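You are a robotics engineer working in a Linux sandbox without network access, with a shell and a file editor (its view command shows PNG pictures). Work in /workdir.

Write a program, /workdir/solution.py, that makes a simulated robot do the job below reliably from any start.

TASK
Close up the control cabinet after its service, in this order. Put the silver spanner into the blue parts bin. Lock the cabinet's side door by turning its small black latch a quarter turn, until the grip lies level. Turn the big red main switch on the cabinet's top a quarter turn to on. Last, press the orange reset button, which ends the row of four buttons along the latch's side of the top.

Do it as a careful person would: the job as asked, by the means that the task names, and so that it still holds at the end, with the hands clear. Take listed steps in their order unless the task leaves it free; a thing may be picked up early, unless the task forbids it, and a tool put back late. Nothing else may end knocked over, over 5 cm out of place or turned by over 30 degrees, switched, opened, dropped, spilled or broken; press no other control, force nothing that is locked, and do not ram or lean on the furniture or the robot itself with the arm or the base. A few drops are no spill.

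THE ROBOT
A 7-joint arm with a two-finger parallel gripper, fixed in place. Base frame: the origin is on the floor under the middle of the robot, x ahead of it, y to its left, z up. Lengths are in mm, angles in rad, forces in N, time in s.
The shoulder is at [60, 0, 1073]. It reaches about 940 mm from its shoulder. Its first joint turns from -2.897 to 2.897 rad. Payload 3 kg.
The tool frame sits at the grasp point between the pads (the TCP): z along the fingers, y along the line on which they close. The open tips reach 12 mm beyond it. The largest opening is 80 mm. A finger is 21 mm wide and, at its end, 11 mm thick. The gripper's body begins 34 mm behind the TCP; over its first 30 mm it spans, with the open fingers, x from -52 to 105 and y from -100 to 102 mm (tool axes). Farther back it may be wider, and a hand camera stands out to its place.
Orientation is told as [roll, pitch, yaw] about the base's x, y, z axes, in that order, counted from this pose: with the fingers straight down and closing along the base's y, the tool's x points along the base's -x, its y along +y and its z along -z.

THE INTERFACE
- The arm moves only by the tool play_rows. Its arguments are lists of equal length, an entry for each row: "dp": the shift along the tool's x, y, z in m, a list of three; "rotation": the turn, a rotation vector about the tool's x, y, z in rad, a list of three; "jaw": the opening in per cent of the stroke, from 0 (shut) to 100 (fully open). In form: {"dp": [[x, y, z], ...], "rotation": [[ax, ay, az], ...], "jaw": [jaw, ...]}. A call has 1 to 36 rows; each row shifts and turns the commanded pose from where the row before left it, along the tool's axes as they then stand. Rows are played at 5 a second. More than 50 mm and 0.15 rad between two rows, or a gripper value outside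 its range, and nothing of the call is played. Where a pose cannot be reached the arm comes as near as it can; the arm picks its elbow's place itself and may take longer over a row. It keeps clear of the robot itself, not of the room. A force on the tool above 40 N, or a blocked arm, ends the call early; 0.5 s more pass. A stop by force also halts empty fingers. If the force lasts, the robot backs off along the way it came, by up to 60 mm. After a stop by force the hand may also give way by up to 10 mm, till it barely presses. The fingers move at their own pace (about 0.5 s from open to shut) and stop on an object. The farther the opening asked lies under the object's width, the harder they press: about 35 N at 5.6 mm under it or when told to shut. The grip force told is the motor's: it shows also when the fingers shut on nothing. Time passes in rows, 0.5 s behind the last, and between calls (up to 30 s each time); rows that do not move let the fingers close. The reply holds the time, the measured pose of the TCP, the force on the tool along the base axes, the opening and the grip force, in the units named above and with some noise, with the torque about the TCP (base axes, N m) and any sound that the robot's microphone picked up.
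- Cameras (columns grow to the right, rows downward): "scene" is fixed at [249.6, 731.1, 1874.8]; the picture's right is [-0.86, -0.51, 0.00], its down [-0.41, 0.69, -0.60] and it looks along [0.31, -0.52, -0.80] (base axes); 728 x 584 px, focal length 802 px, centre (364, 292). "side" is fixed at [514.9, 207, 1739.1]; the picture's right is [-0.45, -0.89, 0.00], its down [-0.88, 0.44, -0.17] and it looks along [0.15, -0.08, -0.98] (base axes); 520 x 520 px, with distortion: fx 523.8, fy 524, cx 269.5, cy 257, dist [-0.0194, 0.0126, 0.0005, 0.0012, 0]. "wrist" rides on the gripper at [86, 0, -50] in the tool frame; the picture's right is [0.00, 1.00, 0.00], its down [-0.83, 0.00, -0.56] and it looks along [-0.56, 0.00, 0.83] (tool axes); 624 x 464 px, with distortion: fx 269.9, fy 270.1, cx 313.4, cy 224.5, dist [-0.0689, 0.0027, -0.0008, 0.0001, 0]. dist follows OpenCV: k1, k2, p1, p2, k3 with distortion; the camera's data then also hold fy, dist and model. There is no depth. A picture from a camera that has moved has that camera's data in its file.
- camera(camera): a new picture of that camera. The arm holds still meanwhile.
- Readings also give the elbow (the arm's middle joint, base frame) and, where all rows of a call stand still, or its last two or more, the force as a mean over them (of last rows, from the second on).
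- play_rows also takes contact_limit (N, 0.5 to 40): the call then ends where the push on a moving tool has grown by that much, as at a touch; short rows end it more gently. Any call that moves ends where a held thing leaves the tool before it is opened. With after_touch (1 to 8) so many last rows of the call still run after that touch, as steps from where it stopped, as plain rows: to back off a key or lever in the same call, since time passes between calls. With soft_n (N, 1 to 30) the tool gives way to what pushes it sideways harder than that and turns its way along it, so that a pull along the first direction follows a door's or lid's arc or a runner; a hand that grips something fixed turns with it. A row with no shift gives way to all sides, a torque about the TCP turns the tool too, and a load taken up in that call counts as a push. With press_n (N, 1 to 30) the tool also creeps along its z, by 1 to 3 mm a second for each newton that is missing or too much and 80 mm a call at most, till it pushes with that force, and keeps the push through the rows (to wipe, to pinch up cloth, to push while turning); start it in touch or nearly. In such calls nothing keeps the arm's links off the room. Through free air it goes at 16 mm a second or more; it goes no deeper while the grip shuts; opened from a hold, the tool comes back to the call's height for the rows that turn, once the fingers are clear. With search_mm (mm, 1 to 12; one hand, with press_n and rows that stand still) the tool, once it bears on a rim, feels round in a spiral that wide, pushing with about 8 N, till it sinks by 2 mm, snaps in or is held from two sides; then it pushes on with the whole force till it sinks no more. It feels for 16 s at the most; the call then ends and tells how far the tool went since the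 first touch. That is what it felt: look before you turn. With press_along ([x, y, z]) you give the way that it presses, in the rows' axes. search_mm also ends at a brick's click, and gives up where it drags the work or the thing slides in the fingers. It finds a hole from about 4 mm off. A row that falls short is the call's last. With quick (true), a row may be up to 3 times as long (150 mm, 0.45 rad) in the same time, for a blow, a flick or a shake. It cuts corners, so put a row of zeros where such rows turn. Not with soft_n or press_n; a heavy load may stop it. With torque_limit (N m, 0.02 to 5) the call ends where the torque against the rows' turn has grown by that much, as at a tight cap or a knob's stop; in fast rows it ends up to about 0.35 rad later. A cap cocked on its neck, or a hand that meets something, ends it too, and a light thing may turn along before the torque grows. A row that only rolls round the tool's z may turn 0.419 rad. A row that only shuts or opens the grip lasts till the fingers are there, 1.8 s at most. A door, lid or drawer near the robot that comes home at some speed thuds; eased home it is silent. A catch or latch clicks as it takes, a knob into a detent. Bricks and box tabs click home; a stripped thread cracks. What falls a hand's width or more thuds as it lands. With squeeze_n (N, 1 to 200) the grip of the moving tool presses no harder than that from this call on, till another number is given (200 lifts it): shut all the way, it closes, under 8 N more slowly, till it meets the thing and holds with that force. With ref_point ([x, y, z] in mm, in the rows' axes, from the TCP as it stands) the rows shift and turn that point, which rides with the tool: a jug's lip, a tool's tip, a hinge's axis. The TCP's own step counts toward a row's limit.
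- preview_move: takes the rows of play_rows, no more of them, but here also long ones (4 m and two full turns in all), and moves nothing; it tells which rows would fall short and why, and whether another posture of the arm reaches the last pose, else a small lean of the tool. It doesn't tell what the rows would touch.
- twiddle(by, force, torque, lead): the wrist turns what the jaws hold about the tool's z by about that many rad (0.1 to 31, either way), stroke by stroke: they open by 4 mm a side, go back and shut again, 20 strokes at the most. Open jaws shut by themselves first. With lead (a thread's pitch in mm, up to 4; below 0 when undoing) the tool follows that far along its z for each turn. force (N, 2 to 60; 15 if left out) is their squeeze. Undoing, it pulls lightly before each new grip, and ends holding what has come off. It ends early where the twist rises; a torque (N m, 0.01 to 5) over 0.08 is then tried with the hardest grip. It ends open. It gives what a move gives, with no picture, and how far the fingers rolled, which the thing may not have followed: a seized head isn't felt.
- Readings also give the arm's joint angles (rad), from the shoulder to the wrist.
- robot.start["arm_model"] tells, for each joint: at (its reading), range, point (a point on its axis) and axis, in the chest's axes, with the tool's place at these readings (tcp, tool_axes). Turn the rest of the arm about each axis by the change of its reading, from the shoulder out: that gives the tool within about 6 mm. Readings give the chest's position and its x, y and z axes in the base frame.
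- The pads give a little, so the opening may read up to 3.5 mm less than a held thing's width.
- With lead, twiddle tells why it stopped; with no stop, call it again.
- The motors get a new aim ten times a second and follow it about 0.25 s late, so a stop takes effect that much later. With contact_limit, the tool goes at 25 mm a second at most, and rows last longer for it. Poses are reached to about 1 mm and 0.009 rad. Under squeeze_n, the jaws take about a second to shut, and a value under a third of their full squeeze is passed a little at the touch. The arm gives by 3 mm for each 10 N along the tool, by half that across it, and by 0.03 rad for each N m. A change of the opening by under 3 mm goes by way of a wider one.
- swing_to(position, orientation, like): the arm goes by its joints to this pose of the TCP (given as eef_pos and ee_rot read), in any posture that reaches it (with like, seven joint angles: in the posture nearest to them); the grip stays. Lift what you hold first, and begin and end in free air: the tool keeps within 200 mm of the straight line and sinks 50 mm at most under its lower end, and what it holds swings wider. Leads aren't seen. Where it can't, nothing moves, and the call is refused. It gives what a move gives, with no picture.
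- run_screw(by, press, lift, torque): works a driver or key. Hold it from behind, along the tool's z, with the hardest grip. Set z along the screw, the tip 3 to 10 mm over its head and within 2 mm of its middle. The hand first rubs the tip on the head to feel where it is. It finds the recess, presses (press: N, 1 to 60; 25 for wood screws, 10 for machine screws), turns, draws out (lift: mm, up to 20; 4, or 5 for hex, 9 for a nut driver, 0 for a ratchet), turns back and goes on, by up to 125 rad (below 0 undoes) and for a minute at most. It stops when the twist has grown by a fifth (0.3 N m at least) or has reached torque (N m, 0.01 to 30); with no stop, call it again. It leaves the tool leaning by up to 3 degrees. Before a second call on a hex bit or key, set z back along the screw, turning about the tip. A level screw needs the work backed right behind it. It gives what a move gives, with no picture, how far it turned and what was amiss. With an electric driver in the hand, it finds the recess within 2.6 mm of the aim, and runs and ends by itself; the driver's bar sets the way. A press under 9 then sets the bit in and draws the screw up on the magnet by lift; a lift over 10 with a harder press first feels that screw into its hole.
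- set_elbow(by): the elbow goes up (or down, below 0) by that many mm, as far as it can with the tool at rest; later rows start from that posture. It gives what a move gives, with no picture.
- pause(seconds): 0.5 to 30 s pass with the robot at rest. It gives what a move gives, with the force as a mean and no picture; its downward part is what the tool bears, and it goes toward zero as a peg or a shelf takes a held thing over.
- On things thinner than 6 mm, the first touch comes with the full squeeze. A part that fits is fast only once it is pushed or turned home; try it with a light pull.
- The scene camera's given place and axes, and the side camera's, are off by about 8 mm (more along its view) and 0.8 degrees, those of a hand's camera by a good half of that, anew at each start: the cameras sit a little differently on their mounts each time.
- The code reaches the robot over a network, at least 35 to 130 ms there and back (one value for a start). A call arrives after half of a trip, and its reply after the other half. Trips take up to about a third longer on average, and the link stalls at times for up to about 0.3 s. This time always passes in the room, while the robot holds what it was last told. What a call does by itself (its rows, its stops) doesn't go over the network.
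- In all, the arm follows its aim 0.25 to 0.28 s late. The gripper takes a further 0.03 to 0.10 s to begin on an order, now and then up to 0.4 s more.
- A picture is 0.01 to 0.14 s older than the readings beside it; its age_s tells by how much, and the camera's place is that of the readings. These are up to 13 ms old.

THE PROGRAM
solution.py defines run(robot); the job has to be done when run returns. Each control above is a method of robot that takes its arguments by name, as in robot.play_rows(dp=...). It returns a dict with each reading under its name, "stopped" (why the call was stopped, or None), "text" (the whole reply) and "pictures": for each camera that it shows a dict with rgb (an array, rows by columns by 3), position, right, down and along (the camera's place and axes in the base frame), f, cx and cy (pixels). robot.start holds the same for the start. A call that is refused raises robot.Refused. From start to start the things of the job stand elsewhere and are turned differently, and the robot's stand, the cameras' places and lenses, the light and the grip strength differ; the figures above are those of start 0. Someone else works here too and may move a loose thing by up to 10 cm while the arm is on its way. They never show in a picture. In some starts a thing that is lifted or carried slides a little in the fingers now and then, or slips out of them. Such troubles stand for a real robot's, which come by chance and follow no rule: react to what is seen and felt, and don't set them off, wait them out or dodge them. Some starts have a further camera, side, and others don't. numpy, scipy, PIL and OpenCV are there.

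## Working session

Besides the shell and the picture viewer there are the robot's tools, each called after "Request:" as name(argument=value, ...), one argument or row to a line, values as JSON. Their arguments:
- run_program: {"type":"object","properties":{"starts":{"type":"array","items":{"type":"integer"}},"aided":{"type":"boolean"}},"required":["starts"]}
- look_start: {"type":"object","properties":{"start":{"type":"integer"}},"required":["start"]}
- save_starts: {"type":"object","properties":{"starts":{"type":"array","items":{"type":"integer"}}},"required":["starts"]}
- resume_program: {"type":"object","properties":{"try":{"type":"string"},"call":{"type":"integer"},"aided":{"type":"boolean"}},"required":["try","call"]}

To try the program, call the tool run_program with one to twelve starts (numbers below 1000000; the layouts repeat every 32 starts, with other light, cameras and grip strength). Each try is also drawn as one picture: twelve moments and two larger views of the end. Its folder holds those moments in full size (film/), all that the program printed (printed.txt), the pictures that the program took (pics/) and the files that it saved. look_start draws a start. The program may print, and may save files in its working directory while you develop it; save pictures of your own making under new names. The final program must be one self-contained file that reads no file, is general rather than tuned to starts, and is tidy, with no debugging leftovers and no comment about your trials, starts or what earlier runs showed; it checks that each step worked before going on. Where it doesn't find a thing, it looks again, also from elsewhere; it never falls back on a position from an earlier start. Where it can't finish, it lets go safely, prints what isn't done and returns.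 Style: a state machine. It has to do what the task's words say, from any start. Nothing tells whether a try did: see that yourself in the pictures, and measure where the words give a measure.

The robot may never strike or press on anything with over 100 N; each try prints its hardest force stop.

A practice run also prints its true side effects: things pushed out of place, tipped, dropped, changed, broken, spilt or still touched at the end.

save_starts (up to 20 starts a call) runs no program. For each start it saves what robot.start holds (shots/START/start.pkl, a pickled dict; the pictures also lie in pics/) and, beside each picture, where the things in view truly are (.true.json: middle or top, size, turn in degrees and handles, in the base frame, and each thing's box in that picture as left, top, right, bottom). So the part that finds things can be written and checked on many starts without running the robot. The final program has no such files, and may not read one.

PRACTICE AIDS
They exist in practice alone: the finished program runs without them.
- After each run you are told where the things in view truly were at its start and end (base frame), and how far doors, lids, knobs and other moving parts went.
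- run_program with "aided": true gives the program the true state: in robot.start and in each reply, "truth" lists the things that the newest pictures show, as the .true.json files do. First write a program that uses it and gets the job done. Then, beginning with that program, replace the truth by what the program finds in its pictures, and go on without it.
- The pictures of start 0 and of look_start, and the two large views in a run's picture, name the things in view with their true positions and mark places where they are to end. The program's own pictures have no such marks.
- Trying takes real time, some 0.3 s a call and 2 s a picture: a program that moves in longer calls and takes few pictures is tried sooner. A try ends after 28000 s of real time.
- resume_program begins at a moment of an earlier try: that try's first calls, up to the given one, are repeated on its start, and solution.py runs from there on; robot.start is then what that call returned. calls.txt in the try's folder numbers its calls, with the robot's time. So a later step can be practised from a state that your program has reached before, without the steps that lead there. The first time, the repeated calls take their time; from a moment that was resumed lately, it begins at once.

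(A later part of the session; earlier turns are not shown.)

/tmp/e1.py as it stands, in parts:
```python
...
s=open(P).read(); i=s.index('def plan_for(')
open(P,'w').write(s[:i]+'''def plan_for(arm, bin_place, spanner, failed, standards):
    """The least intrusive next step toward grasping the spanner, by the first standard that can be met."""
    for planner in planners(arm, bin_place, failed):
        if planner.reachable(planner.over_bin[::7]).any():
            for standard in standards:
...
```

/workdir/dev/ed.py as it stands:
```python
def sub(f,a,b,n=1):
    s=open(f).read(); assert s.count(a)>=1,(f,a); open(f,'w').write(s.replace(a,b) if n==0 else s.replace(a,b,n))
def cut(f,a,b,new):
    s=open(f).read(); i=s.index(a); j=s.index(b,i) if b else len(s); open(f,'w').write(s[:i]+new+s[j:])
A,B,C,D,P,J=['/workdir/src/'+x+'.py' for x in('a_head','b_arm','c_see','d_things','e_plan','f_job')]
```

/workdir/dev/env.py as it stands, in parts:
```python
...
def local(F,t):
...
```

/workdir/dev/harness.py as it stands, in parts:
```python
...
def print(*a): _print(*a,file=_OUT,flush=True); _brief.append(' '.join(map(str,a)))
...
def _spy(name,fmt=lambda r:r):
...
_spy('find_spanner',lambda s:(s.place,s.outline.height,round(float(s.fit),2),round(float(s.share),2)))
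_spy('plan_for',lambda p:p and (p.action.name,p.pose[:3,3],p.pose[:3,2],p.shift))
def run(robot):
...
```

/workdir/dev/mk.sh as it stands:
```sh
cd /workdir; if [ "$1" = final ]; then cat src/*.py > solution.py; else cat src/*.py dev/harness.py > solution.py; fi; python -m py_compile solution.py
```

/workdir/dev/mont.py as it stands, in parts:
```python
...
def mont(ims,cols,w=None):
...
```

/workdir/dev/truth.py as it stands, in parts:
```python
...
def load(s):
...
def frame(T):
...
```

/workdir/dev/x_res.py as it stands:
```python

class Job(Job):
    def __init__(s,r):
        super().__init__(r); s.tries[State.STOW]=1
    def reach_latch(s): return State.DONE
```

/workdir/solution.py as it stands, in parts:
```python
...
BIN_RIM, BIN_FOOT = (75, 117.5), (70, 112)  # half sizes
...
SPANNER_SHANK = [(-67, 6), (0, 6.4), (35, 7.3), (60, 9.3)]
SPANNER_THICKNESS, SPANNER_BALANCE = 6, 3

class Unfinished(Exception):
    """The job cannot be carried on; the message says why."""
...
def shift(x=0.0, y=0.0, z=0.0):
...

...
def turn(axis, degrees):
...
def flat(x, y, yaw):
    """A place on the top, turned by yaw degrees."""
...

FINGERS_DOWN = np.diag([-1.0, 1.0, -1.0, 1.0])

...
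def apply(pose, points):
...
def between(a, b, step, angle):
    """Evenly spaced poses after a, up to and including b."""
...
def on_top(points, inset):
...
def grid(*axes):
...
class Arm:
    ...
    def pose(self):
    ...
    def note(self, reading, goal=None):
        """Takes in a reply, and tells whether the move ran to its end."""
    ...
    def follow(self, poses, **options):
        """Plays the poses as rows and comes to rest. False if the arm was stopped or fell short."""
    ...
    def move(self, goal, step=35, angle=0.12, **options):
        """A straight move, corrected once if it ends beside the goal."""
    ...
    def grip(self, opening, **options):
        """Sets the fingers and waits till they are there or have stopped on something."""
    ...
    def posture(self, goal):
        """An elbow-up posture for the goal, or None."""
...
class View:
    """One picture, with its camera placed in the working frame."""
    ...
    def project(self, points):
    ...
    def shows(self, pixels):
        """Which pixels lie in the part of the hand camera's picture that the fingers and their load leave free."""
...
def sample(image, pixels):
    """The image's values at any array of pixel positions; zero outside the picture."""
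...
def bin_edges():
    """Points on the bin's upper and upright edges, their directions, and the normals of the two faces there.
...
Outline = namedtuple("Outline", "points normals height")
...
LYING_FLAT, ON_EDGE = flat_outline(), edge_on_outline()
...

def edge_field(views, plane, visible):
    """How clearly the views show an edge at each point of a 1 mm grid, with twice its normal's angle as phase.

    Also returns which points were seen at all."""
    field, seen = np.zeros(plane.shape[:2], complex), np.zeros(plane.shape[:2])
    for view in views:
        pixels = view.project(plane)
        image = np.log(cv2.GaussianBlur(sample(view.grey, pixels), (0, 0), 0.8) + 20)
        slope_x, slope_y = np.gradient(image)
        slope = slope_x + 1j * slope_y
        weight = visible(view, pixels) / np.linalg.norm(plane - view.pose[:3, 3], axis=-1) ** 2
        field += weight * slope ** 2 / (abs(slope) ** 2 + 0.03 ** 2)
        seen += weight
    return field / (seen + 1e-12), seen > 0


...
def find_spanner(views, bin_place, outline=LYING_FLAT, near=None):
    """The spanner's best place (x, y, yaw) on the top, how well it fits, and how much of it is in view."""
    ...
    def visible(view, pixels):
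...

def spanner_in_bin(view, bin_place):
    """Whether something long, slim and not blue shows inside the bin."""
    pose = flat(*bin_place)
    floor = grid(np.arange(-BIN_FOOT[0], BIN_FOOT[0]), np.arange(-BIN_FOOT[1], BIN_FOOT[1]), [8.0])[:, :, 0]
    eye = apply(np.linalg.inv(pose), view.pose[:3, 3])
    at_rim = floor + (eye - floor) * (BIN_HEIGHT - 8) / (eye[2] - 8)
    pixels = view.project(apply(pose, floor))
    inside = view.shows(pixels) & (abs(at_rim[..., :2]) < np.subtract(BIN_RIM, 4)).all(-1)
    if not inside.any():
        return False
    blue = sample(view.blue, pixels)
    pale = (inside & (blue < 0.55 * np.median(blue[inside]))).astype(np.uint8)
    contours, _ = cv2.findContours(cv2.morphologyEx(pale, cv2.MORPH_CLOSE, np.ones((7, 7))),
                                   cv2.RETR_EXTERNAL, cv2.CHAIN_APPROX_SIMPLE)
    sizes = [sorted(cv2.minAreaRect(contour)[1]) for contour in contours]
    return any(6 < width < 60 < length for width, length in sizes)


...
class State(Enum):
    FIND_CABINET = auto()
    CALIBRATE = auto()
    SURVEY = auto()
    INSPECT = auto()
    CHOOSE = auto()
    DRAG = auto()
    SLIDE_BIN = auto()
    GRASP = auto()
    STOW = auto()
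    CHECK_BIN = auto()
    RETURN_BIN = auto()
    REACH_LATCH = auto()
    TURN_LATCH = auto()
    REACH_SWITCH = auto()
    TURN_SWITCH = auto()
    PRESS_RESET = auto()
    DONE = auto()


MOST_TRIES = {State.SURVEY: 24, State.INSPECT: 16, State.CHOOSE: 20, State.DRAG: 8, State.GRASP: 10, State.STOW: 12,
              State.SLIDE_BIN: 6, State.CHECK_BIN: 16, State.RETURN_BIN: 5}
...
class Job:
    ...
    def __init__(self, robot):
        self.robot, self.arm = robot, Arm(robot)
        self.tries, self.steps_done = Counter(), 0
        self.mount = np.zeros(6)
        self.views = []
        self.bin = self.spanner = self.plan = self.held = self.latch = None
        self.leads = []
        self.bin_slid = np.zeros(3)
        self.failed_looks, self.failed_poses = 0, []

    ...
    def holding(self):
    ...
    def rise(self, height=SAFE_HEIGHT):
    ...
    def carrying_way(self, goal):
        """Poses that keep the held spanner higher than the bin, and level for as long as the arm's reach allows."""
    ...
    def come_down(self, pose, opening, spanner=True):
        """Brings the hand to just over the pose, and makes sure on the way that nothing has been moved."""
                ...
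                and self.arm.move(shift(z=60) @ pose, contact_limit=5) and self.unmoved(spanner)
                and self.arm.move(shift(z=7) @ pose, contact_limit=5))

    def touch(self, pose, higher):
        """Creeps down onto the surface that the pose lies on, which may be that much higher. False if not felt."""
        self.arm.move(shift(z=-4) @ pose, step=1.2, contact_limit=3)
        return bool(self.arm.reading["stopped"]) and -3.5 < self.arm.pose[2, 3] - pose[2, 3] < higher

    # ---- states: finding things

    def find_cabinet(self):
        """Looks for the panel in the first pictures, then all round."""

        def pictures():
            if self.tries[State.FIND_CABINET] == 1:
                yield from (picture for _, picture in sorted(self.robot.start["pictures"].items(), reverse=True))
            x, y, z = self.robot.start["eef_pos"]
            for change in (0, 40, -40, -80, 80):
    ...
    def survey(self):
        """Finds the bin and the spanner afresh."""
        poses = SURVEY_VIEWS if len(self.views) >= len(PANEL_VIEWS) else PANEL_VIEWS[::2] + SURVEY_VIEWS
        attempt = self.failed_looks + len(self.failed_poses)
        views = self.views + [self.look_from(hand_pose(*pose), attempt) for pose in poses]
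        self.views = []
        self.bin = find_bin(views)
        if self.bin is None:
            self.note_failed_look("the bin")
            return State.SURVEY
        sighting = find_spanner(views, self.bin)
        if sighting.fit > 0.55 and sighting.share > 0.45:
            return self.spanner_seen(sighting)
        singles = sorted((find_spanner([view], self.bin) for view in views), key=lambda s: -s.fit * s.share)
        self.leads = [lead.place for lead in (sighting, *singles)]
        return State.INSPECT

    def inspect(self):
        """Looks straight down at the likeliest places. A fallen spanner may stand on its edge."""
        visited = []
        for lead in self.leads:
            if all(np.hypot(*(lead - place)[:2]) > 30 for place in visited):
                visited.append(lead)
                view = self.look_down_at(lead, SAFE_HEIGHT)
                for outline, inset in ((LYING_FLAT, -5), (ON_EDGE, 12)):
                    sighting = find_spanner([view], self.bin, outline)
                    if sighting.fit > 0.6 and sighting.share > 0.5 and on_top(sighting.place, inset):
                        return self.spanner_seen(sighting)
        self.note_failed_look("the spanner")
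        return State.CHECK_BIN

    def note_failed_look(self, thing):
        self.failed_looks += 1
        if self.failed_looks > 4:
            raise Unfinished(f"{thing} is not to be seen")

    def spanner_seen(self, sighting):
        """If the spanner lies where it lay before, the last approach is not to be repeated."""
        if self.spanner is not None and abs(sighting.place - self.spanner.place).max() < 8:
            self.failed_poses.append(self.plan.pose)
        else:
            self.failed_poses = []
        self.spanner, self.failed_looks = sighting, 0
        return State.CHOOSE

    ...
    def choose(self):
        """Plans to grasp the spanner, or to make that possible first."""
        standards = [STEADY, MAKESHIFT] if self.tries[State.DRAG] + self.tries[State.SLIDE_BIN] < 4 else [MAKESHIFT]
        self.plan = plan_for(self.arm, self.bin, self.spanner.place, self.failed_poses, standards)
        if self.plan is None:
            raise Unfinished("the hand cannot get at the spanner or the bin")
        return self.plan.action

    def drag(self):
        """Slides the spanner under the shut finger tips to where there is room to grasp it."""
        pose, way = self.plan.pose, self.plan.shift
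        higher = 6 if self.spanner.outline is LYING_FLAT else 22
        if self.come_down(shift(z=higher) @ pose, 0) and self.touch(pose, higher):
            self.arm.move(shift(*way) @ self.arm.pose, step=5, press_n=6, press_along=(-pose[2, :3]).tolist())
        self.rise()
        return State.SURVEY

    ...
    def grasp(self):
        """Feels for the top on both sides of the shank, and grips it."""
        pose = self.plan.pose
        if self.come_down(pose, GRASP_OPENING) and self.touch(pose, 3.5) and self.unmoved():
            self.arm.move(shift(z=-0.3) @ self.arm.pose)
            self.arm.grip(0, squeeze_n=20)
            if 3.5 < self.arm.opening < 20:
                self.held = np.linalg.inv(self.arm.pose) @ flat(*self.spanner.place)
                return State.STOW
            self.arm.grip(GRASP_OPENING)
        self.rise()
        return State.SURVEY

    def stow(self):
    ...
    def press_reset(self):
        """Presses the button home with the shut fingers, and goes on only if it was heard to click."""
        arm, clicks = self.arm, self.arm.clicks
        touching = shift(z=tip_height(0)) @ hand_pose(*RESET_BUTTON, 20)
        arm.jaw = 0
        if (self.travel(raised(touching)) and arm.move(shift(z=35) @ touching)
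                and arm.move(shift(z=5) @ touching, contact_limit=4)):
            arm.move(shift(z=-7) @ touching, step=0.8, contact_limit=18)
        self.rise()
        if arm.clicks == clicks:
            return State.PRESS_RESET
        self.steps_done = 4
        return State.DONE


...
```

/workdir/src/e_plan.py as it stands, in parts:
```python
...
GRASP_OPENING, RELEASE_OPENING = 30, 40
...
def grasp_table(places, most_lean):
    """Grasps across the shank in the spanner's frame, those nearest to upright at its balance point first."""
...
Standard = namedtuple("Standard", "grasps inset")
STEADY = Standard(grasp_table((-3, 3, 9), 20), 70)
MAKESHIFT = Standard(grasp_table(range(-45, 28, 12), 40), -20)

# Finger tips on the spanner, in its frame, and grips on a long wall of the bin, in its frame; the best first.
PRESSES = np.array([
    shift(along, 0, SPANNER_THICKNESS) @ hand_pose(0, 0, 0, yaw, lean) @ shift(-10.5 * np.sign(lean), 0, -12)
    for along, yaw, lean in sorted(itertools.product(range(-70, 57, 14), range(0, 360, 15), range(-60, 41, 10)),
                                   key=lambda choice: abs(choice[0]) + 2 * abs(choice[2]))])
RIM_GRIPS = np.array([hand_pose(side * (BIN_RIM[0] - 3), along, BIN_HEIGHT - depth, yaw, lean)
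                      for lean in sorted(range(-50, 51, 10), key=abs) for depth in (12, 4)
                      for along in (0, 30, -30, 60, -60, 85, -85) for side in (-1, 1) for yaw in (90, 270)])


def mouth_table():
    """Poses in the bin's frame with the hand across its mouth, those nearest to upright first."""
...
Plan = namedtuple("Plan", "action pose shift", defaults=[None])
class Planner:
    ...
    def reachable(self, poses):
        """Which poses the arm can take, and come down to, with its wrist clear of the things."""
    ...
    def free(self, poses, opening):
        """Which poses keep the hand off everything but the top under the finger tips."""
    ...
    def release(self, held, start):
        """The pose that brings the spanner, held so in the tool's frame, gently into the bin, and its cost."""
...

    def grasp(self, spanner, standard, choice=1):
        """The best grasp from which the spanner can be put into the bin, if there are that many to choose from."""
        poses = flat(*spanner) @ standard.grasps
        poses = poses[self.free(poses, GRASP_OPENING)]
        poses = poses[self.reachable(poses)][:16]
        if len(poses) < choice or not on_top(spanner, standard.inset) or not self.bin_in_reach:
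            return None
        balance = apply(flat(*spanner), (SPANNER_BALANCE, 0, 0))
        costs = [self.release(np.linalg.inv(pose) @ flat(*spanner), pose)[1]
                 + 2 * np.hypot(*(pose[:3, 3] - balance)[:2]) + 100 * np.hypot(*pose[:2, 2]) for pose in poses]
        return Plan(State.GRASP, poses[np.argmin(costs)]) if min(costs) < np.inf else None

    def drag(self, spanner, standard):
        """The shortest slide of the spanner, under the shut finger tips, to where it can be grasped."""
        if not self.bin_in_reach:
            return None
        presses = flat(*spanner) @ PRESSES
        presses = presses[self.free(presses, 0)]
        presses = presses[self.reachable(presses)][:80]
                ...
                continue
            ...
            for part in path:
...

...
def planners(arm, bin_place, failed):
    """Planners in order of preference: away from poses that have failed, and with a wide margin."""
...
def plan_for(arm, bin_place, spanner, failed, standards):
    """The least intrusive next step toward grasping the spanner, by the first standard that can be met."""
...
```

```bash
cd /workdir; cp -r src dev/src_v6; cat dev/x_drop.py; python - <<'EOF'
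import sys; sys.path.insert(0,'dev')
from ed import *
sub(A,'''FINGERS_DOWN = np.diag''','''def tilted(places):
    """Poses for rows of x, y, z, yaw and the upward tilt of the x axis (degrees)."""
    poses = np.tile(np.eye(4), (len(places), 1, 1))
    poses[:, :3, 3] = places[:, :3]
    poses[:, :3, :3] = Rotation.from_euler("ZY", places[:, 3:] * [1, -1], degrees=True).as_matrix()
    return poses


FINGERS_DOWN = np.diag''')
sub(D,'''def edge_field(views, plane, visible):
    """How clearly the views show an edge at each point of a 1 mm grid, with twice its normal's angle as phase.

    Also returns which points were seen at all."""
''','''def edge_image(grey):
    """How clearly the image shows an edge at each point, with twice its normal's angle as phase."""
    down, right = np.gradient(np.log(cv2.GaussianBlur(grey, (0, 0), 0.8) + 20))
    slope = down + 1j * right
    return slope ** 2 / (abs(slope) ** 2 + 0.03 ** 2)


def edge_field(views, plane, visible):
    """The edges that the views show on a 1 mm grid, and which of its points were seen at all."""
''')
cut(D,'''        image = np.log(cv2.GaussianBlur(sample(view.grey, pixels)''','''        seen += weight''','''        weight = visible(view, pixels) / np.linalg.norm(plane - view.pose[:3, 3], axis=-1) ** 2
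        field += weight * edge_image(sample(view.grey, pixels))
''')
sub(D,'''def spanner_in_bin(view''','''def propped_places(bin_place):
    """Places (see tilted) of a spanner that leans on the bin from outside, or lies across its rim."""
    points, _, walls, tops = bin_edges()
    points, walls = apply(flat(*bin_place), points[tops[:, 2] == 1]), walls[tops[:, 2] == 1]
    index, skew, overhang, leaning = grid(range(len(points)), range(-70, 71, 5), range(10, 171, 10), (0, 1)).reshape(-1, 4).T
    yaw = np.arctan2(-walls[index, 1], -walls[index, 0]) + np.radians(bin_place[2] + skew)
    tilt = leaning * np.minimum(np.arctan2(points[index, 2], overhang), np.arccos(overhang / SPANNER_LENGTH))
    inward = np.column_stack([np.cos(yaw), np.sin(yaw), 0 * yaw])
    end = points[index] - overhang[:, None] * inward
    end[:, 2] *= 1 - leaning
    centre = end + SPANNER_LENGTH / 2 * (inward * np.cos(tilt)[:, None] + np.outer(np.sin(tilt), [0, 0, 1]))
    stable = np.where(leaning, on_top(end, 0) & (overhang > 25), overhang < SPANNER_LENGTH / 2)
    return np.column_stack([centre, np.degrees(yaw), np.degrees(tilt)])[stable]


def outline_match(views, edges, outline, places):
    """For each place (see tilted), the outline's fit to the views' edge images, and its share in view."""
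    poses, match, share = tilted(places), 0, 0
    ends = np.stack([outline.points, outline.points + 1j * outline.normals])
    ends = np.stack([ends.real, ends.imag, np.full(ends.shape, outline.height)], -1)
    ends = ends[:, None] @ poses[:, :3, :3].transpose(0, 2, 1) + poses[:, None, :3, 3]
    for view, image in zip(views, edges):
        at, onward = view.project(ends)
        wanted, seen = np.exp(2j * np.angle((onward - at) @ [1, -1j])), view.shows(at)
        match += (seen * (sample(image.real, at) * wanted.real + sample(image.imag, at) * wanted.imag)).mean(1)
        share += seen.mean(1)
    return match / len(views), share / len(views)


def find_propped_spanner(views, bin_place):
    """The pose of a spanner that rests on the bin's wall, or None."""
    sharp = [edge_image(view.grey) for view in views]
    soft = [cv2.GaussianBlur(image.real, (0, 0), 4) + 1j * cv2.GaussianBlur(image.imag, (0, 0), 4) for image in sharp]
    places, axis = propped_places(bin_place), Outline(np.arange(-80, 81, 20) + 0j, np.full(9, 1j), 4)
    match = np.concatenate([outline_match(views, soft, axis, part)[0] for part in np.array_split(places, 8)])
    seeds = []
    for place in places[np.argsort(-match)[:400]]:
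        if len(seeds) < 12 and all(abs(place - seed).max() > 16 for seed in seeds):
            seeds.append(place)
    around, sparse = grid(*[(-1, 0, 1)] * 5).reshape(-1, 5), Outline(LYING_FLAT.points[::3], LYING_FLAT.normals[::3], 4)
    fits = []
    for place in seeds + [seed * [1, 1, 1, 1, -1] + [0, 0, 0, 180, 0] for seed in seeds]:
        for step in (5, 4, 3, 3, 2, 2, 1, 1):
            match, share = outline_match(views, sharp, sparse, place + step * around)
            place = place + step * around[match.argmax()]
        fits.append((match.max(), share[match.argmax()], place))
    match, share, place = max(fits, key=lambda fit: fit[0])
    return place, match / max(share, 0.3), share


def spanner_in_bin(view''')
sub(A,"SPANNER_THICKNESS, SPANNER_BALANCE = 6, 3","SPANNER_LENGTH, SPANNER_THICKNESS, SPANNER_BALANCE = 174, 6, 3")
EOF
cat > dev/t16.py <<'EOF'
from env import *
# groups of survey pictures -> find_propped_spanner against the truth
ims=[]
for r in sys.argv[1:]:
    L=pickle.load(open(f'/workdir/runs/{r}/log.pkl','rb')); k=0
    while k<len(L):
        if L[k]['state']!='SURVEY': k+=1; continue
        j=k
        while j<len(L) and L[j]['state']=='SURVEY': j+=1
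        G=L[k-(1 if L[k-1]['state']=='CHECK_BIN' else 3 if L[k-1]['state']=='CALIBRATE' else 0):j]; k0=k; k=j
        T={}
        for e in G: T.update(e['truth'])
        if 'spanner' not in T or 'parts bin' not in T: continue
        F=G[-1]['frame']; c=apply(np.linalg.inv(F),T['spanner']['centre'])
        if c[2]<15 and not os.environ.get('ALL'): continue
        V=[View(e['pic']) for e in G]
        for v in V: v.place(F,G[-1]['mount'])
        t=time.time(); b=local(F,T['parts bin']); p,fit,sh=find_propped_spanner(V,b); dt=time.time()-t
        fl=find_spanner(V,b)
        print(r,k0,len(V),'true',c.round(),round(local(F,T['spanner'])[2]),T['spanner']['tilt'],'err',(apply(tilted(p[None])[0],[0,0,4])-c).round(),p[3:].round(),f'fit {fit:.2f} sh {sh:.2f} flat {fl.fit:.2f} {fl.share:.2f} {dt:.0f}s',flush=True)
        if c[2]>15:
            o=LYING_FLAT.points[::2]; o=np.column_stack([o.real,o.imag,0*o.real+4])
            for v in (V[-3],V[-2],V[-1]):
                im=v.rgb.copy()
                for q in v.project(apply(tilted(p[None])[0],o)): cv2.circle(im,tuple(q.astype(int).tolist()),0,(255,0,0),-1)
                ims.append(im[:330])
if ims: cv2.imwrite('/workdir/dev/v.jpg',mont(ims[:12],3,1560)[...,::-1])
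EOF
sh dev/mk.sh; cat dev/x_res.py >> solution.py; OMP_NUM_THREADS=1 timeout 550 python dev/t16.py 030_start16 029_start16 029_start17 029_start25
```

```text
MOST_TRIES.update({k:v+6 for k,v in MOST_TRIES.items()})
class Job(Job):
    def stow(s):
        arm=s.arm; rng=np.random.default_rng(int(arm.reading['time_s']*10))
        goal=Planner(arm,s.bin,10).release(s.held,arm.pose)[0]
        if goal is None: goal=Planner(arm,s.bin,5).release(s.held,arm.pose)[0]
        way=s.carrying_way(shift(z=40)@goal)
        lo=0.15+0.2*(s.tries[State.STOW]-1); u=rng.uniform(lo,lo+0.3); k=int(len(way)*u)
        ps=[p for a,b in zip([arm.pose,*way],way[:k+1]) for p in between(a,b,25,.14)]
        arm.follow(ps); s.held=s.spanner=None; arm.grip(40); arm.note(s.robot.pause(seconds=1.5))
        v=s.look_down_at(s.bin,270); s.look_down_at(s.bin,330)
        T={t['name']:t for t in s.robot.r.camera(camera='scene')['truth']}; T.update(_LOG[-1]['truth']); t=T.get('spanner')
        if t is None: _brief.append(f'<u{u:.2f} unseen>'); return State.DONE
        c=apply(np.linalg.inv(arm.frame@flat(*s.bin)),t['centre'])
        _brief.append(f"<u{u:.2f} {c.round()} tilt {t['tilt']}>")
        return State.SURVEY if c[2]<6 and c[2]>-3 and s.tries[State.STOW]<4 else State.DONE
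030_start16 3 6 true [-28. 272.  44.] 82 29 err [ 1. -1.  1.] [82. 27.] fit 0.66 sh 0.72 flat 0.42 0.83 10s
```

```bash
cd /workdir; python - <<'EOF'
import sys; sys.path.insert(0,'dev')
from ed import *
sub(P,'''MAKESHIFT = Standard(grasp_table(range(-45, 28, 12), 40), -20)
''','''MAKESHIFT = Standard(grasp_table(range(-45, 28, 12), 40), -20)


def plucking_table():
    """Deep grasps for a spanner with air under it, such that both of its ends stay clear of the hand."""
    poses = grasp_table(range(-42, 49, 15), 60)
    poses[:, 2, 3] = 2
    ends = np.linalg.inv(poses) @ np.transpose([(side * SPANNER_LENGTH / 2, 0, 3, 1) for side in (-1, 1)])
    return poses[ends[:, 2].min(1) > -32]


PLUCKS = plucking_table()
''')
cut(P,'    def grasp(self, spanner, standard, choice=1):','    def drag(self','''    def best_grasp(self, action, spanner, grasps, choice=1):
        """The best grasp from which the spanner can be put into the bin, if there are that many to choose from."""
        poses = spanner @ grasps
        poses = poses[self.free(poses, GRASP_OPENING)]
        poses = poses[self.reachable(poses)][:16]
        if len(poses) < choice or not self.bin_in_reach:
            return None
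        balance = apply(spanner, (SPANNER_BALANCE, 0, 0))
        costs = [self.release(np.linalg.inv(pose) @ spanner, pose)[1]
                 + 2 * np.hypot(*(pose[:3, 3] - balance)[:2]) + 100 * np.hypot(*pose[:2, 2]) for pose in poses]
        return Plan(action, poses[np.argmin(costs)]) if min(costs) < np.inf else None

    def grasp(self, spanner, standard, choice=1):
        inside = on_top(spanner, standard.inset)
        return self.best_grasp(State.GRASP, flat(*spanner), standard.grasps, choice) if inside else None

''')
open(P,'a').write('''def plan_to_pluck(arm, bin_place, spanner, failed):
    plans = (planner.best_grasp(State.PLUCK, spanner, PLUCKS) for planner in planners(arm, bin_place, failed))
    return next(filter(None, plans), None)


''')
sub(J,"    GRASP = auto()\n","    GRASP = auto()\n    PLUCK = auto()\n")
sub(J,"self.bin = self.spanner = self.plan","self.bin = self.spanner = self.propped = self.plan")
sub(J,'''    # ---- states: finding things
''','''    def take(self, spanner):
        """Shuts the fingers on the spanner, which has that pose. Opens them again if they hold no such thing."""
        self.arm.grip(0, squeeze_n=20)
        if 3.5 < self.arm.opening < 20:
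            self.held = np.linalg.inv(self.arm.pose) @ spanner
        else:
            self.arm.grip(GRASP_OPENING)
        return self.holding()

    # ---- states: finding things
''')
sub(J,'''            self.arm.grip(0, squeeze_n=20)
            if 3.5 < self.arm.opening < 20:
                self.held = np.linalg.inv(self.arm.pose) @ flat(*self.spanner.place)
                return State.STOW
            self.arm.grip(GRASP_OPENING)
        self.rise()
        return State.SURVEY
''','''            if self.take(flat(*self.spanner.place)):
                return State.STOW
        self.rise()
        return State.SURVEY

    def pluck(self):
        """Grips a spanner that has come to rest on the bin's wall."""
        pose = self.plan.pose
        if (self.come_down(pose, GRASP_OPENING, spanner=False) and self.arm.move(pose, contact_limit=3)
                and self.take(self.propped)):
            return State.STOW
        self.failed_poses.append(pose)
        self.rise()
        return State.SURVEY
''')
sub(J,'''            self.note_failed_look("the bin")
            return State.SURVEY
        sighting = find_spanner(views, self.bin)
''','''            self.note_failed_look("the bin is not to be seen")
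            return State.SURVEY
        sighting = find_spanner(views, self.bin)
        self.propped = find_propped_spanner(views, self.bin, sighting.fit) if self.tries[State.STOW] else None
        if self.propped is not None:
            return State.CHOOSE
''')
sub(J,'self.note_failed_look("the spanner")','self.note_failed_look("the spanner is not to be seen")')
sub(J,'''    def note_failed_look(self, thing):
        self.failed_looks += 1
        if self.failed_looks > 4:
            raise Unfinished(f"{thing} is not to be seen")
''','''    def note_failed_look(self, reason):
        self.failed_looks += 1
        if self.failed_looks > 4:
            raise Unfinished(reason)
''')
sub(J,"        self.spanner, self.failed_looks = sighting, 0\n","        self.spanner = sighting\n")
cut(J,'        standards = [STEADY, MAKESHIFT]','    def drag(self):','''        if self.propped is not None:
            plan = plan_to_pluck(self.arm, self.bin, self.propped, self.failed_poses)
        else:
            patient = self.tries[State.DRAG] + self.tries[State.SLIDE_BIN] < 4
            standards = [STEADY, MAKESHIFT] if patient else [MAKESHIFT]
            plan = plan_for(self.arm, self.bin, self.spanner.place, self.failed_poses, standards)
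        if plan is None:
            self.spanner = None
            self.note_failed_look("the hand cannot get at the spanner or the bin")
            return State.SURVEY
        self.plan, self.failed_looks = plan, 0
        return plan.action

''')
sub(J,"arm.move(shift(z=-7) @ touching, step=0.8, contact_limit=18)","arm.move(shift(z=-6.5) @ touching, step=0.8)")
sub(D,'''def find_propped_spanner(views, bin_place):
    """The pose of a spanner that rests on the bin's wall, or None."""
''','''def fit_propped_spanner(views, bin_place):
    """The best place (see tilted) for a spanner that rests on the bin's wall, its fit, and its share in view."""
''')
sub(D,'''    return place, match / max(share, 0.3), share
''','''    return place, match / max(share, 0.3), share


def find_propped_spanner(views, bin_place, rival):
    """The pose of a spanner that rests on the bin's wall, or None unless it fits well, and better than the rival."""
    place, fit, _ = fit_propped_spanner(views, bin_place)
    return tilted(place[None])[0] if place[2] > 20 and fit > max(0.45, rival - 0.1) else None
''')
sub('/workdir/dev/t16.py','find_propped_spanner(V,b)','fit_propped_spanner(V,b)')
sub('/workdir/dev/harness.py',"_spy('plan_for',","_spy('fit_propped_spanner',lambda r:(r[0].round(),round(float(r[1]),2),round(float(r[2]),2)))\n_spy('plan_to_pluck',lambda p:p and (p.pose[:3,3],p.pose[:3,2]))\n_spy('plan_for',")
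EOF
tail -c 400 src/e_plan.py | cat -A | tail -9 | cut -c1-60
cat > dev/x_wall.py <<'EOF'

MOST_TRIES.update({k:v+6 for k,v in MOST_TRIES.items()})
class Job(Job):
    plucked=False; drops=0
    def pluck(s):
        s.plucked=True; return super().pluck()
    def reach_latch(s): return State.DONE
    def stow(s):
        if s.plucked or s.drops>=3: return super().stow()
        s.drops+=1
        arm=s.arm; rng=np.random.default_rng(int(arm.reading['time_s']*10))
        goal=next(g for g in (p.release(s.held,arm.pose)[0] for p in planners(arm,s.bin,[])) if g is not None)
        way=s.carrying_way(shift(z=40)@goal); way=np.array([way[0]]+[p for a,b in zip(way,way[1:]) for p in between(a,b,3,.14)])
        loc=np.linalg.inv(flat(*s.bin))@way@s.held; out=(abs(loc[:,:2,3])-BIN_RIM).max(1)
        k=int(np.argmax(out<rng.uniform(8,40)))
        # turn the spanner across the wall so that a propped landing is likely
        side=(abs(loc[k,:2,3])-BIN_RIM).argmax(); a=np.degrees(np.arctan2(loc[k,1,0],loc[k,0,0]))-90*side
        d=-((a+90)%180-90)+rng.uniform(-35,35); c=(way[k]@s.held)[:3,3]
        last=shift(*c)@turn('z',d)@shift(*-c)@way[k]
        ps=[arm.pose,*way[:k+1:8],way[k]]+([last] if arm.posture(last) is not None and abs(arm.posture(last)[6])<2.5 else [])
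        arm.follow([p for a,b in zip(ps,ps[1:]) for p in between(a,b,25,.14)]); s.held=s.spanner=None; arm.grip(40); arm.note(s.robot.pause(seconds=1.5))
        T={t['name']:t for t in s.robot.r.camera(camera='scene')['truth']}; t=T.get('spanner')
        if t is not None: _brief.append(f"<{apply(np.linalg.inv(arm.frame@flat(*s.bin)),t['centre']).round()} tilt {t['tilt']}>")
        return State.CHECK_BIN
EOF
sh dev/mk.sh; cat dev/x_wall.py >> solution.py; python -m py_compile solution.py; cd dev; OMP_NUM_THREADS=1 python -c "
from env import *
print(len(PLUCKS))"
```

```text
                return plan$
    return None$
$
$
def plan_to_pluck(arm, bin_place, spanner, failed):$
    plans = (planner.best_grasp(State.PLUCK, spanner, PLUCKS
    return next(filter(None, plans), None)$
$
$
72
```

Request:
run_program(
  starts=[15,16,2,18,21,11],
  aided=true,
)

```text
start 15: the program ran to its end; ended at 669 s after 283 calls; force stops 0; side effects: none; picture: runs/038_start15/film.png
truly, at the start (base frame, mm): spanner middle [615.0, 499.0, 734.0], turned 51.0 degrees; parts bin middle [570.0, 700.0, 792.0], turned -90.0 degrees; cabinet latch middle [416.0, 288.0, 602.0], turned to 0.0 degrees (shut 0.0, open 90.0); main switch middle [566.0, 315.0, 753.0], turned to 0.0 degrees (shut 0.0, open 90.0); reset button middle [472.0, 278.0, 743.0], slid to -0.0 (shut 0.0, open 4.0); belt stop button middle [472.0, 322.0, 738.0], slid to -0.0 (shut 0.0, open 4.0); belt back button middle [472.0, 372.0, 738.0], slid to -0.0 (shut 0.0, open 4.0)
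truly, at the end (base frame, mm): spanner middle [605.0, 688.0, 738.0], turned 11.0 degrees; parts bin middle [603.0, 698.0, 792.0], turned -92.0 degrees; cabinet latch middle [416.0, 288.0, 602.0], turned to 0.0 degrees (shut 0.0, open 90.0); main switch middle [566.0, 315.0, 753.0], turned to 0.0 degrees (shut 0.0, open 90.0); reset button middle [472.0, 278.0, 743.0], slid to -0.0 (shut 0.0, open 4.0); top column stage middle [571.0, 974.0, 903.0], slid to -0.0 (shut -125.0, open 125.0); belt start button middle [472.0, 422.0, 738.0], slid to -0.0 (shut 0.0, open 4.0); lift up button middle [662.0, 422.0, 738.0], slid to -0.0 (shut 0.0, open 4.0); belt back button middle [472.0, 372.0, 738.0], slid to -0.0 (shut 0.0, open 4.0); lift down button middle [662.0, 372.0, 738.0], slid to -0.0 (shut 0.0, open 4.0); belt stop button middle [472.0, 322.0, 738.0], slid to -0.0 (shut 0.0, open 4.0); vacuum off button middle [662.0, 322.0, 738.0], slid to -0.0 (shut 0.0, open 4.0)
truly, parts that move: cabinet latch turns from 0 (shut) to 90 (open) degrees: 0 at the start, 0 to 0 on the way, 0 at the end; main switch turns from 0 (shut) to 90 (open) degrees: 0 at the start, 0 to 0 on the way, 0 at the end; reset button slides from 0 (shut) to 4 (open) mm: -0 at the start, -0 to -0 on the way, -0 at the end; belt stop button slides from 0 (shut) to 4 (open) mm: -0 at the start, -0 to -0 on the way, -0 at the end; belt back button slides from 0 (shut) to 4 (open) mm: -0 at the start, -0 to -0 on the way, -0 at the end; vacuum off button slides from 0 (shut) to 4 (open) mm: -0 at the start, -0 to -0 on the way, -0 at the end; vacuum on button slides from 0 (shut) to 4 (open) mm: -0 at the start, -0 to -0 on the way, -0 at the end; lift down button slides from 0 (shut) to 4 (open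) mm: -0 at the start, -0 to -0 on the way, -0 at the end
.. GRASP STOW [ner190] <[177. -43.   5.] tilt 1> CHECK_BIN SURVEY CHOOSE DRAG [ner21] SURVEY CHOOSE GRASP STOW [ner159] <[111.  -2.   5.] tilt 179> CHECK_BIN SURVEY CHOOSE SURVEY CHOOSE SLIDE_BIN [bin30] SURVEY CHOOSE SLIDE_BIN [bin20] SURVEY CHOOSE DRAG [ner63] SURVEY CHOOSE GRASP STOW [ner153] THUD [ner115] <[248. -96.  12.] tilt 174> CHECK_BIN SURVEY CHOOSE GRASP STOW [ner120] CHECK_BIN RETURN_BIN [ner19] [bin19] CHECK_BIN RETURN_BIN REACH_LATCH The cabinet is closed up.

start 16: the program ran to its end; ended at 146 s after 71 calls; force stops 0; side effects: none; picture: runs/038_start16/film.png
truly, at the start (base frame, mm): spanner middle [622.0, 400.0, 734.0], turned 83.0 degrees; parts bin middle [660.0, 657.0, 792.0], turned 10.0 degrees; cabinet latch middle [516.0, 188.0, 602.0], turned to 0.0 degrees (shut 0.0, open 90.0); main switch middle [666.0, 215.0, 753.0], turned to 0.0 degrees (shut 0.0, open 90.0); reset button middle [572.0, 178.0, 743.0], slid to -0.0 (shut 0.0, open 4.0)
truly, at the end (base frame, mm): spanner middle [646.0, 658.0, 746.0], turned 117.0 degrees; parts bin middle [660.0, 657.0, 792.0], turned 10.0 degrees; cabinet latch middle [516.0, 188.0, 602.0], turned to 0.0 degrees (shut 0.0, open 90.0); main switch middle [666.0, 215.0, 753.0], turned to 0.0 degrees (shut 0.0, open 90.0); reset button middle [572.0, 178.0, 743.0], slid to -0.0 (shut 0.0, open 4.0); top column stage middle [671.0, 874.0, 903.0], slid to -0.0 (shut -125.0, open 125.0); belt start button middle [572.0, 322.0, 738.0], slid to -0.0 (shut 0.0, open 4.0); lift up button middle [762.0, 322.0, 738.0], slid to -0.0 (shut 0.0, open 4.0); belt back button middle [572.0, 272.0, 738.0], slid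 to -0.0 (shut 0.0, open 4.0); middle column stage middle [670.0, 877.0, 672.0], slid to -0.0 (shut -125.0, open 125.0); lift down button middle [762.0, 272.0, 738.0], slid to -0.0 (shut 0.0, open 4.0)
truly, parts that move: cabinet latch turns from 0 (shut) to 90 (open) degrees: 0 at the start, 0 to 0 on the way, 0 at the end; main switch turns from 0 (shut) to 90 (open) degrees: 0 at the start, 0 to 0 on the way, 0 at the end; reset button slides from 0 (shut) to 4 (open) mm: -0 at the start, -0 to -0 on the way, -0 at the end; vacuum off button slides from 0 (shut) to 4 (open) mm: -0 at the start, -0 to -0 on the way, -0 at the end; vacuum on button slides from 0 (shut) to 4 (open) mm: -0 at the start, -0 to -0 on the way, -0 at the end; lift down button slides from 0 (shut) to 4 (open) mm: -0 at the start, -0 to -0 on the way, -0 at the end; belt stop button slides from 0 (shut) to 4 (open) mm: -0 at the start, -0 to -0 on the way, -0 at the end; belt back button slides from 0 (shut) to 4 (open) mm: -0 at the start, -0 to -0 on the way, -0 at the end
.. GRASP STOW [ner122] THUD <[ -41. -166.   45.] tilt 152> CHECK_BIN SURVEY CHOOSE PLUCK STOW [ner127] CHECK_BIN RETURN_BIN REACH_LATCH The cabinet is closed up.

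start 2: the program ran to its end; ended at 621 s after 262 calls; force stops 0; side effects: none; picture: runs/038_start2/film.png
truly, at the start (base frame, mm): spanner middle [743.0, 59.0, 734.0], turned 165.0 degrees; parts bin middle [899.0, 169.0, 792.0], turned 32.0 degrees; cabinet latch middle [498.0, -19.0, 602.0], turned to 0.0 degrees (shut 0.0, open 90.0); main switch middle [623.0, -107.0, 753.0], turned to 0.0 degrees (shut 0.0, open 90.0); reset button middle [530.0, -66.0, 743.0], slid to -0.0 (shut 0.0, open 4.0); belt stop button middle [561.0, -35.0, 738.0], slid to -0.0 (shut 0.0, open 4.0); belt back button middle [597.0, 0.0, 738.0], slid to -0.0 (shut 0.0, open 4.0); belt start button middle [632.0, 36.0, 738.0], slid to -0.0 (shut 0.0, open 4.0)
truly, at the end (base frame, mm): spanner middle [922.0, 153.0, 738.0], turned 133.0 degrees; parts bin middle [902.0, 170.0, 792.0], turned 32.0 degrees; cabinet latch middle [498.0, -19.0, 602.0], turned to 0.0 degrees (shut 0.0, open 90.0); main switch middle [623.0, -107.0, 753.0], turned to 0.0 degrees (shut 0.0, open 90.0); reset button middle [530.0, -66.0, 743.0], slid to -0.0 (shut 0.0, open 4.0); top column stage middle [1092.0, 356.0, 903.0], slid to -0.0 (shut -125.0, open 125.0); belt start button middle [632.0, 36.0, 738.0], slid to -0.0 (shut 0.0, open 4.0); lift up button middle [767.0, -99.0, 738.0], slid to -0.0 (shut 0.0, open 4.0); belt back button middle [597.0, 0.0, 738.0], slid to -0.0 (shut 0.0, open 4.0); lift down button middle [731.0, -134.0, 738.0], slid to -0.0 (shut 0.0, open 4.0); belt stop button middle [561.0, -35.0, 738.0], slid to -0.0 (shut 0.0, open 4.0); vacuum off button middle [696.0, -169.0, 738.0], slid to -0.0 (shut 0.0, open 4.0)
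truly, parts that move: cabinet latch turns from 0 (shut) to 90 (open) degrees: 0 at the start, 0 to 0 on the way, 0 at the end; main switch turns from 0 (shut) to 90 (open) degrees: 0 at the start, 0 to 0 on the way, 0 at the end; reset button slides from 0 (shut) to 4 (open) mm: -0 at the start, -0 to -0 on the way, -0 at the end; belt stop button slides from 0 (shut) to 4 (open) mm: -0 at the start, -0 to -0 on the way, -0 at the end; belt back button slides from 0 (shut) to 4 (open) mm: -0 at the start, -0 to -0 on the way, -0 at the end; belt start button slides from 0 (shut) to 4 (open) mm: -0 at the start, -0 to -0 on the way, -0 at the end; vacuum off button slides from 0 (shut) to 4 (open) mm: -0 at the start, -0 to -0 on the way, -0 at the end; vacuum on button slides from 0 (shut) to 4 (open) mm: -0 at the start, -0 to -0 on the way, -0 at the end
.. GRASP STOW <[-121.  -30.    4.] tilt 179> CHECK_BIN SURVEY CHOOSE SLIDE_BIN [bin64] SURVEY CHOOSE DRAG [ner63] SURVEY CHOOSE GRASP STOW THUD <[-193.  -71.    4.] tilt 179> CHECK_BIN SURVEY CHOOSE GRASP STOW [ner155] THUD <[-114.  -38.    4.] tilt 179> CHECK_BIN SURVEY CHOOSE DRAG [ner21] SURVEY CHOOSE DRAG [ner65] SURVEY CHOOSE GRASP STOW [ner110] CHECK_BIN RETURN_BIN [ner64] [bin64] CHECK_BIN RETURN_BIN REACH_LATCH The cabinet is closed up.

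start 18: the program ran to its end; ended at 762 s after 296 calls; force stops 2, the hardest at 40 N; side effects: none; picture: runs/038_start18/film.png
truly, at the start (base frame, mm): spanner middle [420.0, 623.0, 734.0], turned 0.0 degrees; parts bin middle [443.0, 832.0, 792.0], turned 50.0 degrees; cabinet latch middle [266.0, 438.0, 602.0], turned to 0.0 degrees (shut 0.0, open 90.0); main switch middle [416.0, 465.0, 753.0], turned to 0.0 degrees (shut 0.0, open 90.0); reset button middle [322.0, 428.0, 743.0], slid to -0.0 (shut 0.0, open 4.0)
truly, at the end (base frame, mm): spanner middle [424.0, 822.0, 738.0], turned -23.0 degrees; parts bin middle [442.0, 834.0, 792.0], turned 50.0 degrees; cabinet latch middle [266.0, 438.0, 602.0], turned to 0.0 degrees (shut 0.0, open 90.0); main switch middle [416.0, 465.0, 753.0], turned to 0.0 degrees (shut 0.0, open 90.0); reset button middle [322.0, 428.0, 743.0], slid to -0.0 (shut 0.0, open 4.0); belt start button middle [322.0, 572.0, 738.0], slid to -0.0 (shut 0.0, open 4.0); lift up button middle [512.0, 572.0, 738.0], slid to -0.0 (shut 0.0, open 4.0); top column stage middle [421.0, 1124.0, 903.0], slid to -0.0 (shut -125.0, open 125.0); belt back button middle [322.0, 522.0, 738.0], slid to -0.0 (shut 0.0, open 4.0); lift down button middle [512.0, 522.0, 738.0], slid to -0.0 (shut 0.0, open 4.0); belt stop button middle [322.0, 472.0, 738.0], slid to -0.0 (shut 0.0, open 4.0); vacuum off button middle [512.0, 472.0, 738.0], slid to -0.0 (shut 0.0, open 4.0); vacuum on button middle [512.0, 428.0, 743.0], slid to -0.0 (shut 0.0, open 4.0)
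truly, parts that move: cabinet latch turns from 0 (shut) to 90 (open) degrees: 0 at the start, 0 to 0 on the way, 0 at the end; main switch turns from 0 (shut) to 90 (open) degrees: 0 at the start, 0 to 0 on the way, 0 at the end; reset button slides from 0 (shut) to 4 (open) mm: -0 at the start, -0 to -0 on the way, -0 at the end; belt stop button slides from 0 (shut) to 4 (open) mm: -0 at the start, -0 to -0 on the way, -0 at the end; belt back button slides from 0 (shut) to 4 (open) mm: -0 at the start, -0 to -0 on the way, -0 at the end; vacuum off button slides from 0 (shut) to 4 (open) mm: -0 at the start, -0 to -0 on the way, -0 at the end; vacuum on button slides from 0 (shut) to 4 (open) mm: -0 at the start, -0 to -0 on the way, -0 at the end; lift down button slides from 0 (shut) to 4 (open) mm: -0 at the start, -0 to -0 on the way, -0 at the end
.. GRASP STOW [ner180] <[-137. -129.    5.] tilt 179> CHECK_BIN SURVEY CHOOSE GRASP STOW [ner161] THUD <[-122.  -81.   13.] tilt 90> CHECK_BIN SURVEY INSPECT CHECK_BIN SURVEY INSPECT CHECK_BIN SURVEY INSPECT CHOOSE DRAG [ner37] SURVEY INSPECT CHOOSE GRASP STOW [ner210] <[-166.   57.    3.] tilt 0> CHECK_BIN SURVEY CHOOSE DRAG [ner66] SURVEY CHOOSE DRAG SURVEY CHOOSE DRAG SURVEY CHOOSE GRASP STOW [ner138] CHECK_BIN RETURN_BIN REACH_LATCH The cabinet is closed up.

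start 21: the program ran to its end; ended at 276 s after 127 calls; force stops 0; side effects: none; picture: runs/038_start21/film.png
truly, at the start (base frame, mm): spanner middle [657.0, 387.0, 734.0], turned 33.0 degrees; parts bin middle [615.0, 652.0, 792.0], turned 12.0 degrees; cabinet latch middle [516.0, 188.0, 602.0], turned to 0.0 degrees (shut 0.0, open 90.0); main switch middle [666.0, 215.0, 753.0], turned to 0.0 degrees (shut 0.0, open 90.0); reset button middle [572.0, 178.0, 743.0], slid to -0.0 (shut 0.0, open 4.0)
truly, at the end (base frame, mm): spanner middle [625.0, 681.0, 738.0], turned 89.0 degrees; parts bin middle [615.0, 655.0, 792.0], turned 12.0 degrees; cabinet latch middle [516.0, 188.0, 602.0], turned to 0.0 degrees (shut 0.0, open 90.0); main switch middle [666.0, 215.0, 753.0], turned to 0.0 degrees (shut 0.0, open 90.0); reset button middle [572.0, 178.0, 743.0], slid to -0.0 (shut 0.0, open 4.0); top column stage middle [671.0, 874.0, 903.0], slid to -0.0 (shut -125.0, open 125.0); belt start button middle [572.0, 322.0, 738.0], slid to -0.0 (shut 0.0, open 4.0); belt back button middle [572.0, 272.0, 738.0], slid to -0.0 (shut 0.0, open 4.0); lift up button middle [762.0, 322.0, 738.0], slid to -0.0 (shut 0.0, open 4.0); middle column stage middle [670.0, 877.0, 672.0], slid to -0.0 (shut -125.0, open 125.0)
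truly, parts that move: cabinet latch turns from 0 (shut) to 90 (open) degrees: 0 at the start, 0 to 0 on the way, 0 at the end; main switch turns from 0 (shut) to 90 (open) degrees: 0 at the start, 0 to 0 on the way, 0 at the end; reset button slides from 0 (shut) to 4 (open) mm: -0 at the start, -0 to -0 on the way, -0 at the end; vacuum off button slides from 0 (shut) to 4 (open) mm: -0 at the start, -0 to -0 on the way, -0 at the end; vacuum on button slides from 0 (shut) to 4 (open) mm: -0 at the start, -0 to -0 on the way, -0 at the end; lift down button slides from 0 (shut) to 4 (open) mm: -0 at the start, -0 to -0 on the way, -0 at the end; belt stop button slides from 0 (shut) to 4 (open) mm: -0 at the start, -0 to -0 on the way, -0 at the end; belt back button slides from 0 (shut) to 4 (open) mm: -0 at the start, -0 to -0 on the way, -0 at the end
.. GRASP STOW [ner171] THUD <[ -14. -184.    4.] tilt 179> CHECK_BIN SURVEY CHOOSE DRAG [ner49] SURVEY CHOOSE GRASP STOW [ner124] THUD <[  -4. -178.   42.] tilt 154> CHECK_BIN SURVEY CHOOSE PLUCK STOW THUD CHECK_BIN RETURN_BIN REACH_LATCH The cabinet is closed up.

start 11: the program ran to its end; ended at 592 s after 206 calls; force stops 0; side effects: none; picture: runs/038_start11/film.png
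truly, at the start (base frame, mm): spanner middle [784.0, -68.0, 734.0], turned -50.0 degrees; parts bin middle [928.0, 65.0, 792.0], turned -143.0 degrees; cabinet latch middle [498.0, -90.0, 602.0], turned to 0.0 degrees (shut 0.0, open 90.0); main switch middle [623.0, -177.0, 753.0], turned to 0.0 degrees (shut 0.0, open 90.0); reset button middle [530.0, -137.0, 743.0], slid to -0.0 (shut 0.0, open 4.0)
truly, at the end (base frame, mm): spanner middle [1111.0, -300.0, 166.0], turned -51.0 degrees; parts bin middle [928.0, 65.0, 792.0], turned -143.0 degrees; cabinet latch middle [498.0, -90.0, 602.0], turned to 0.0 degrees (shut 0.0, open 90.0); main switch middle [623.0, -177.0, 753.0], turned to 0.0 degrees (shut 0.0, open 90.0); reset button middle [530.0, -137.0, 743.0], slid to -0.0 (shut 0.0, open 4.0); belt start button middle [632.0, -35.0, 738.0], slid to -0.0 (shut 0.0, open 4.0); lift up button middle [767.0, -170.0, 738.0], slid to -0.0 (shut 0.0, open 4.0); belt back button middle [597.0, -71.0, 738.0], slid to -0.0 (shut 0.0, open 4.0); lift down button middle [731.0, -205.0, 738.0], slid to -0.0 (shut 0.0, open 4.0); belt stop button middle [561.0, -106.0, 738.0], slid to -0.0 (shut 0.0, open 4.0); vacuum off button middle [696.0, -240.0, 738.0], slid to -0.0 (shut 0.0, open 4.0); vacuum on button middle [665.0, -272.0, 743.0], slid to -0.0 (shut 0.0, open 4.0); top column stage middle [1092.0, 285.0, 903.0], slid to -0.0 (shut -125.0, open 125.0)
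truly, parts that move: cabinet latch turns from 0 (shut) to 90 (open) degrees: 0 at the start, 0 to 0 on the way, 0 at the end; main switch turns from 0 (shut) to 90 (open) degrees: 0 at the start, 0 to 0 on the way, 0 at the end; reset button slides from 0 (shut) to 4 (open) mm: -0 at the start, -0 to -0 on the way, -0 at the end; vacuum off button slides from 0 (shut) to 4 (open) mm: -0 at the start, -0 to -0 on the way, -0 at the end; vacuum on button slides from 0 (shut) to 4 (open) mm: -0 at the start, -0 to -0 on the way, -0 at the end; lift down button slides from 0 (shut) to 4 (open) mm: -0 at the start, -0 to -0 on the way, -0 at the end; belt stop button slides from 0 (shut) to 4 (open) mm: -0 at the start, -0 to -0 on the way, -0 at the end; belt back button slides from 0 (shut) to 4 (open) mm: -0 at the start, -0 to -0 on the way, -0 at the end
.. GRASP STOW [ner177] <[126.  64.   4.] tilt 1> CHECK_BIN SURVEY CHOOSE DRAG [ner69] SURVEY CHOOSE GRASP STOW [ner362] [ner483] THUD <[  65.  404. -564.] tilt 1> CHECK_BIN SURVEY INSPECT CHOOSE SURVEY CHOOSE SURVEY INSPECT CHECK_BIN SURVEY CHOOSE SURVEY INSPECT CHOOSE Stopped: the hand cannot get at the spanner or the bin. Not done: put the spanner into the bin; lock the door; turn the main switch on; press the reset button.
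```

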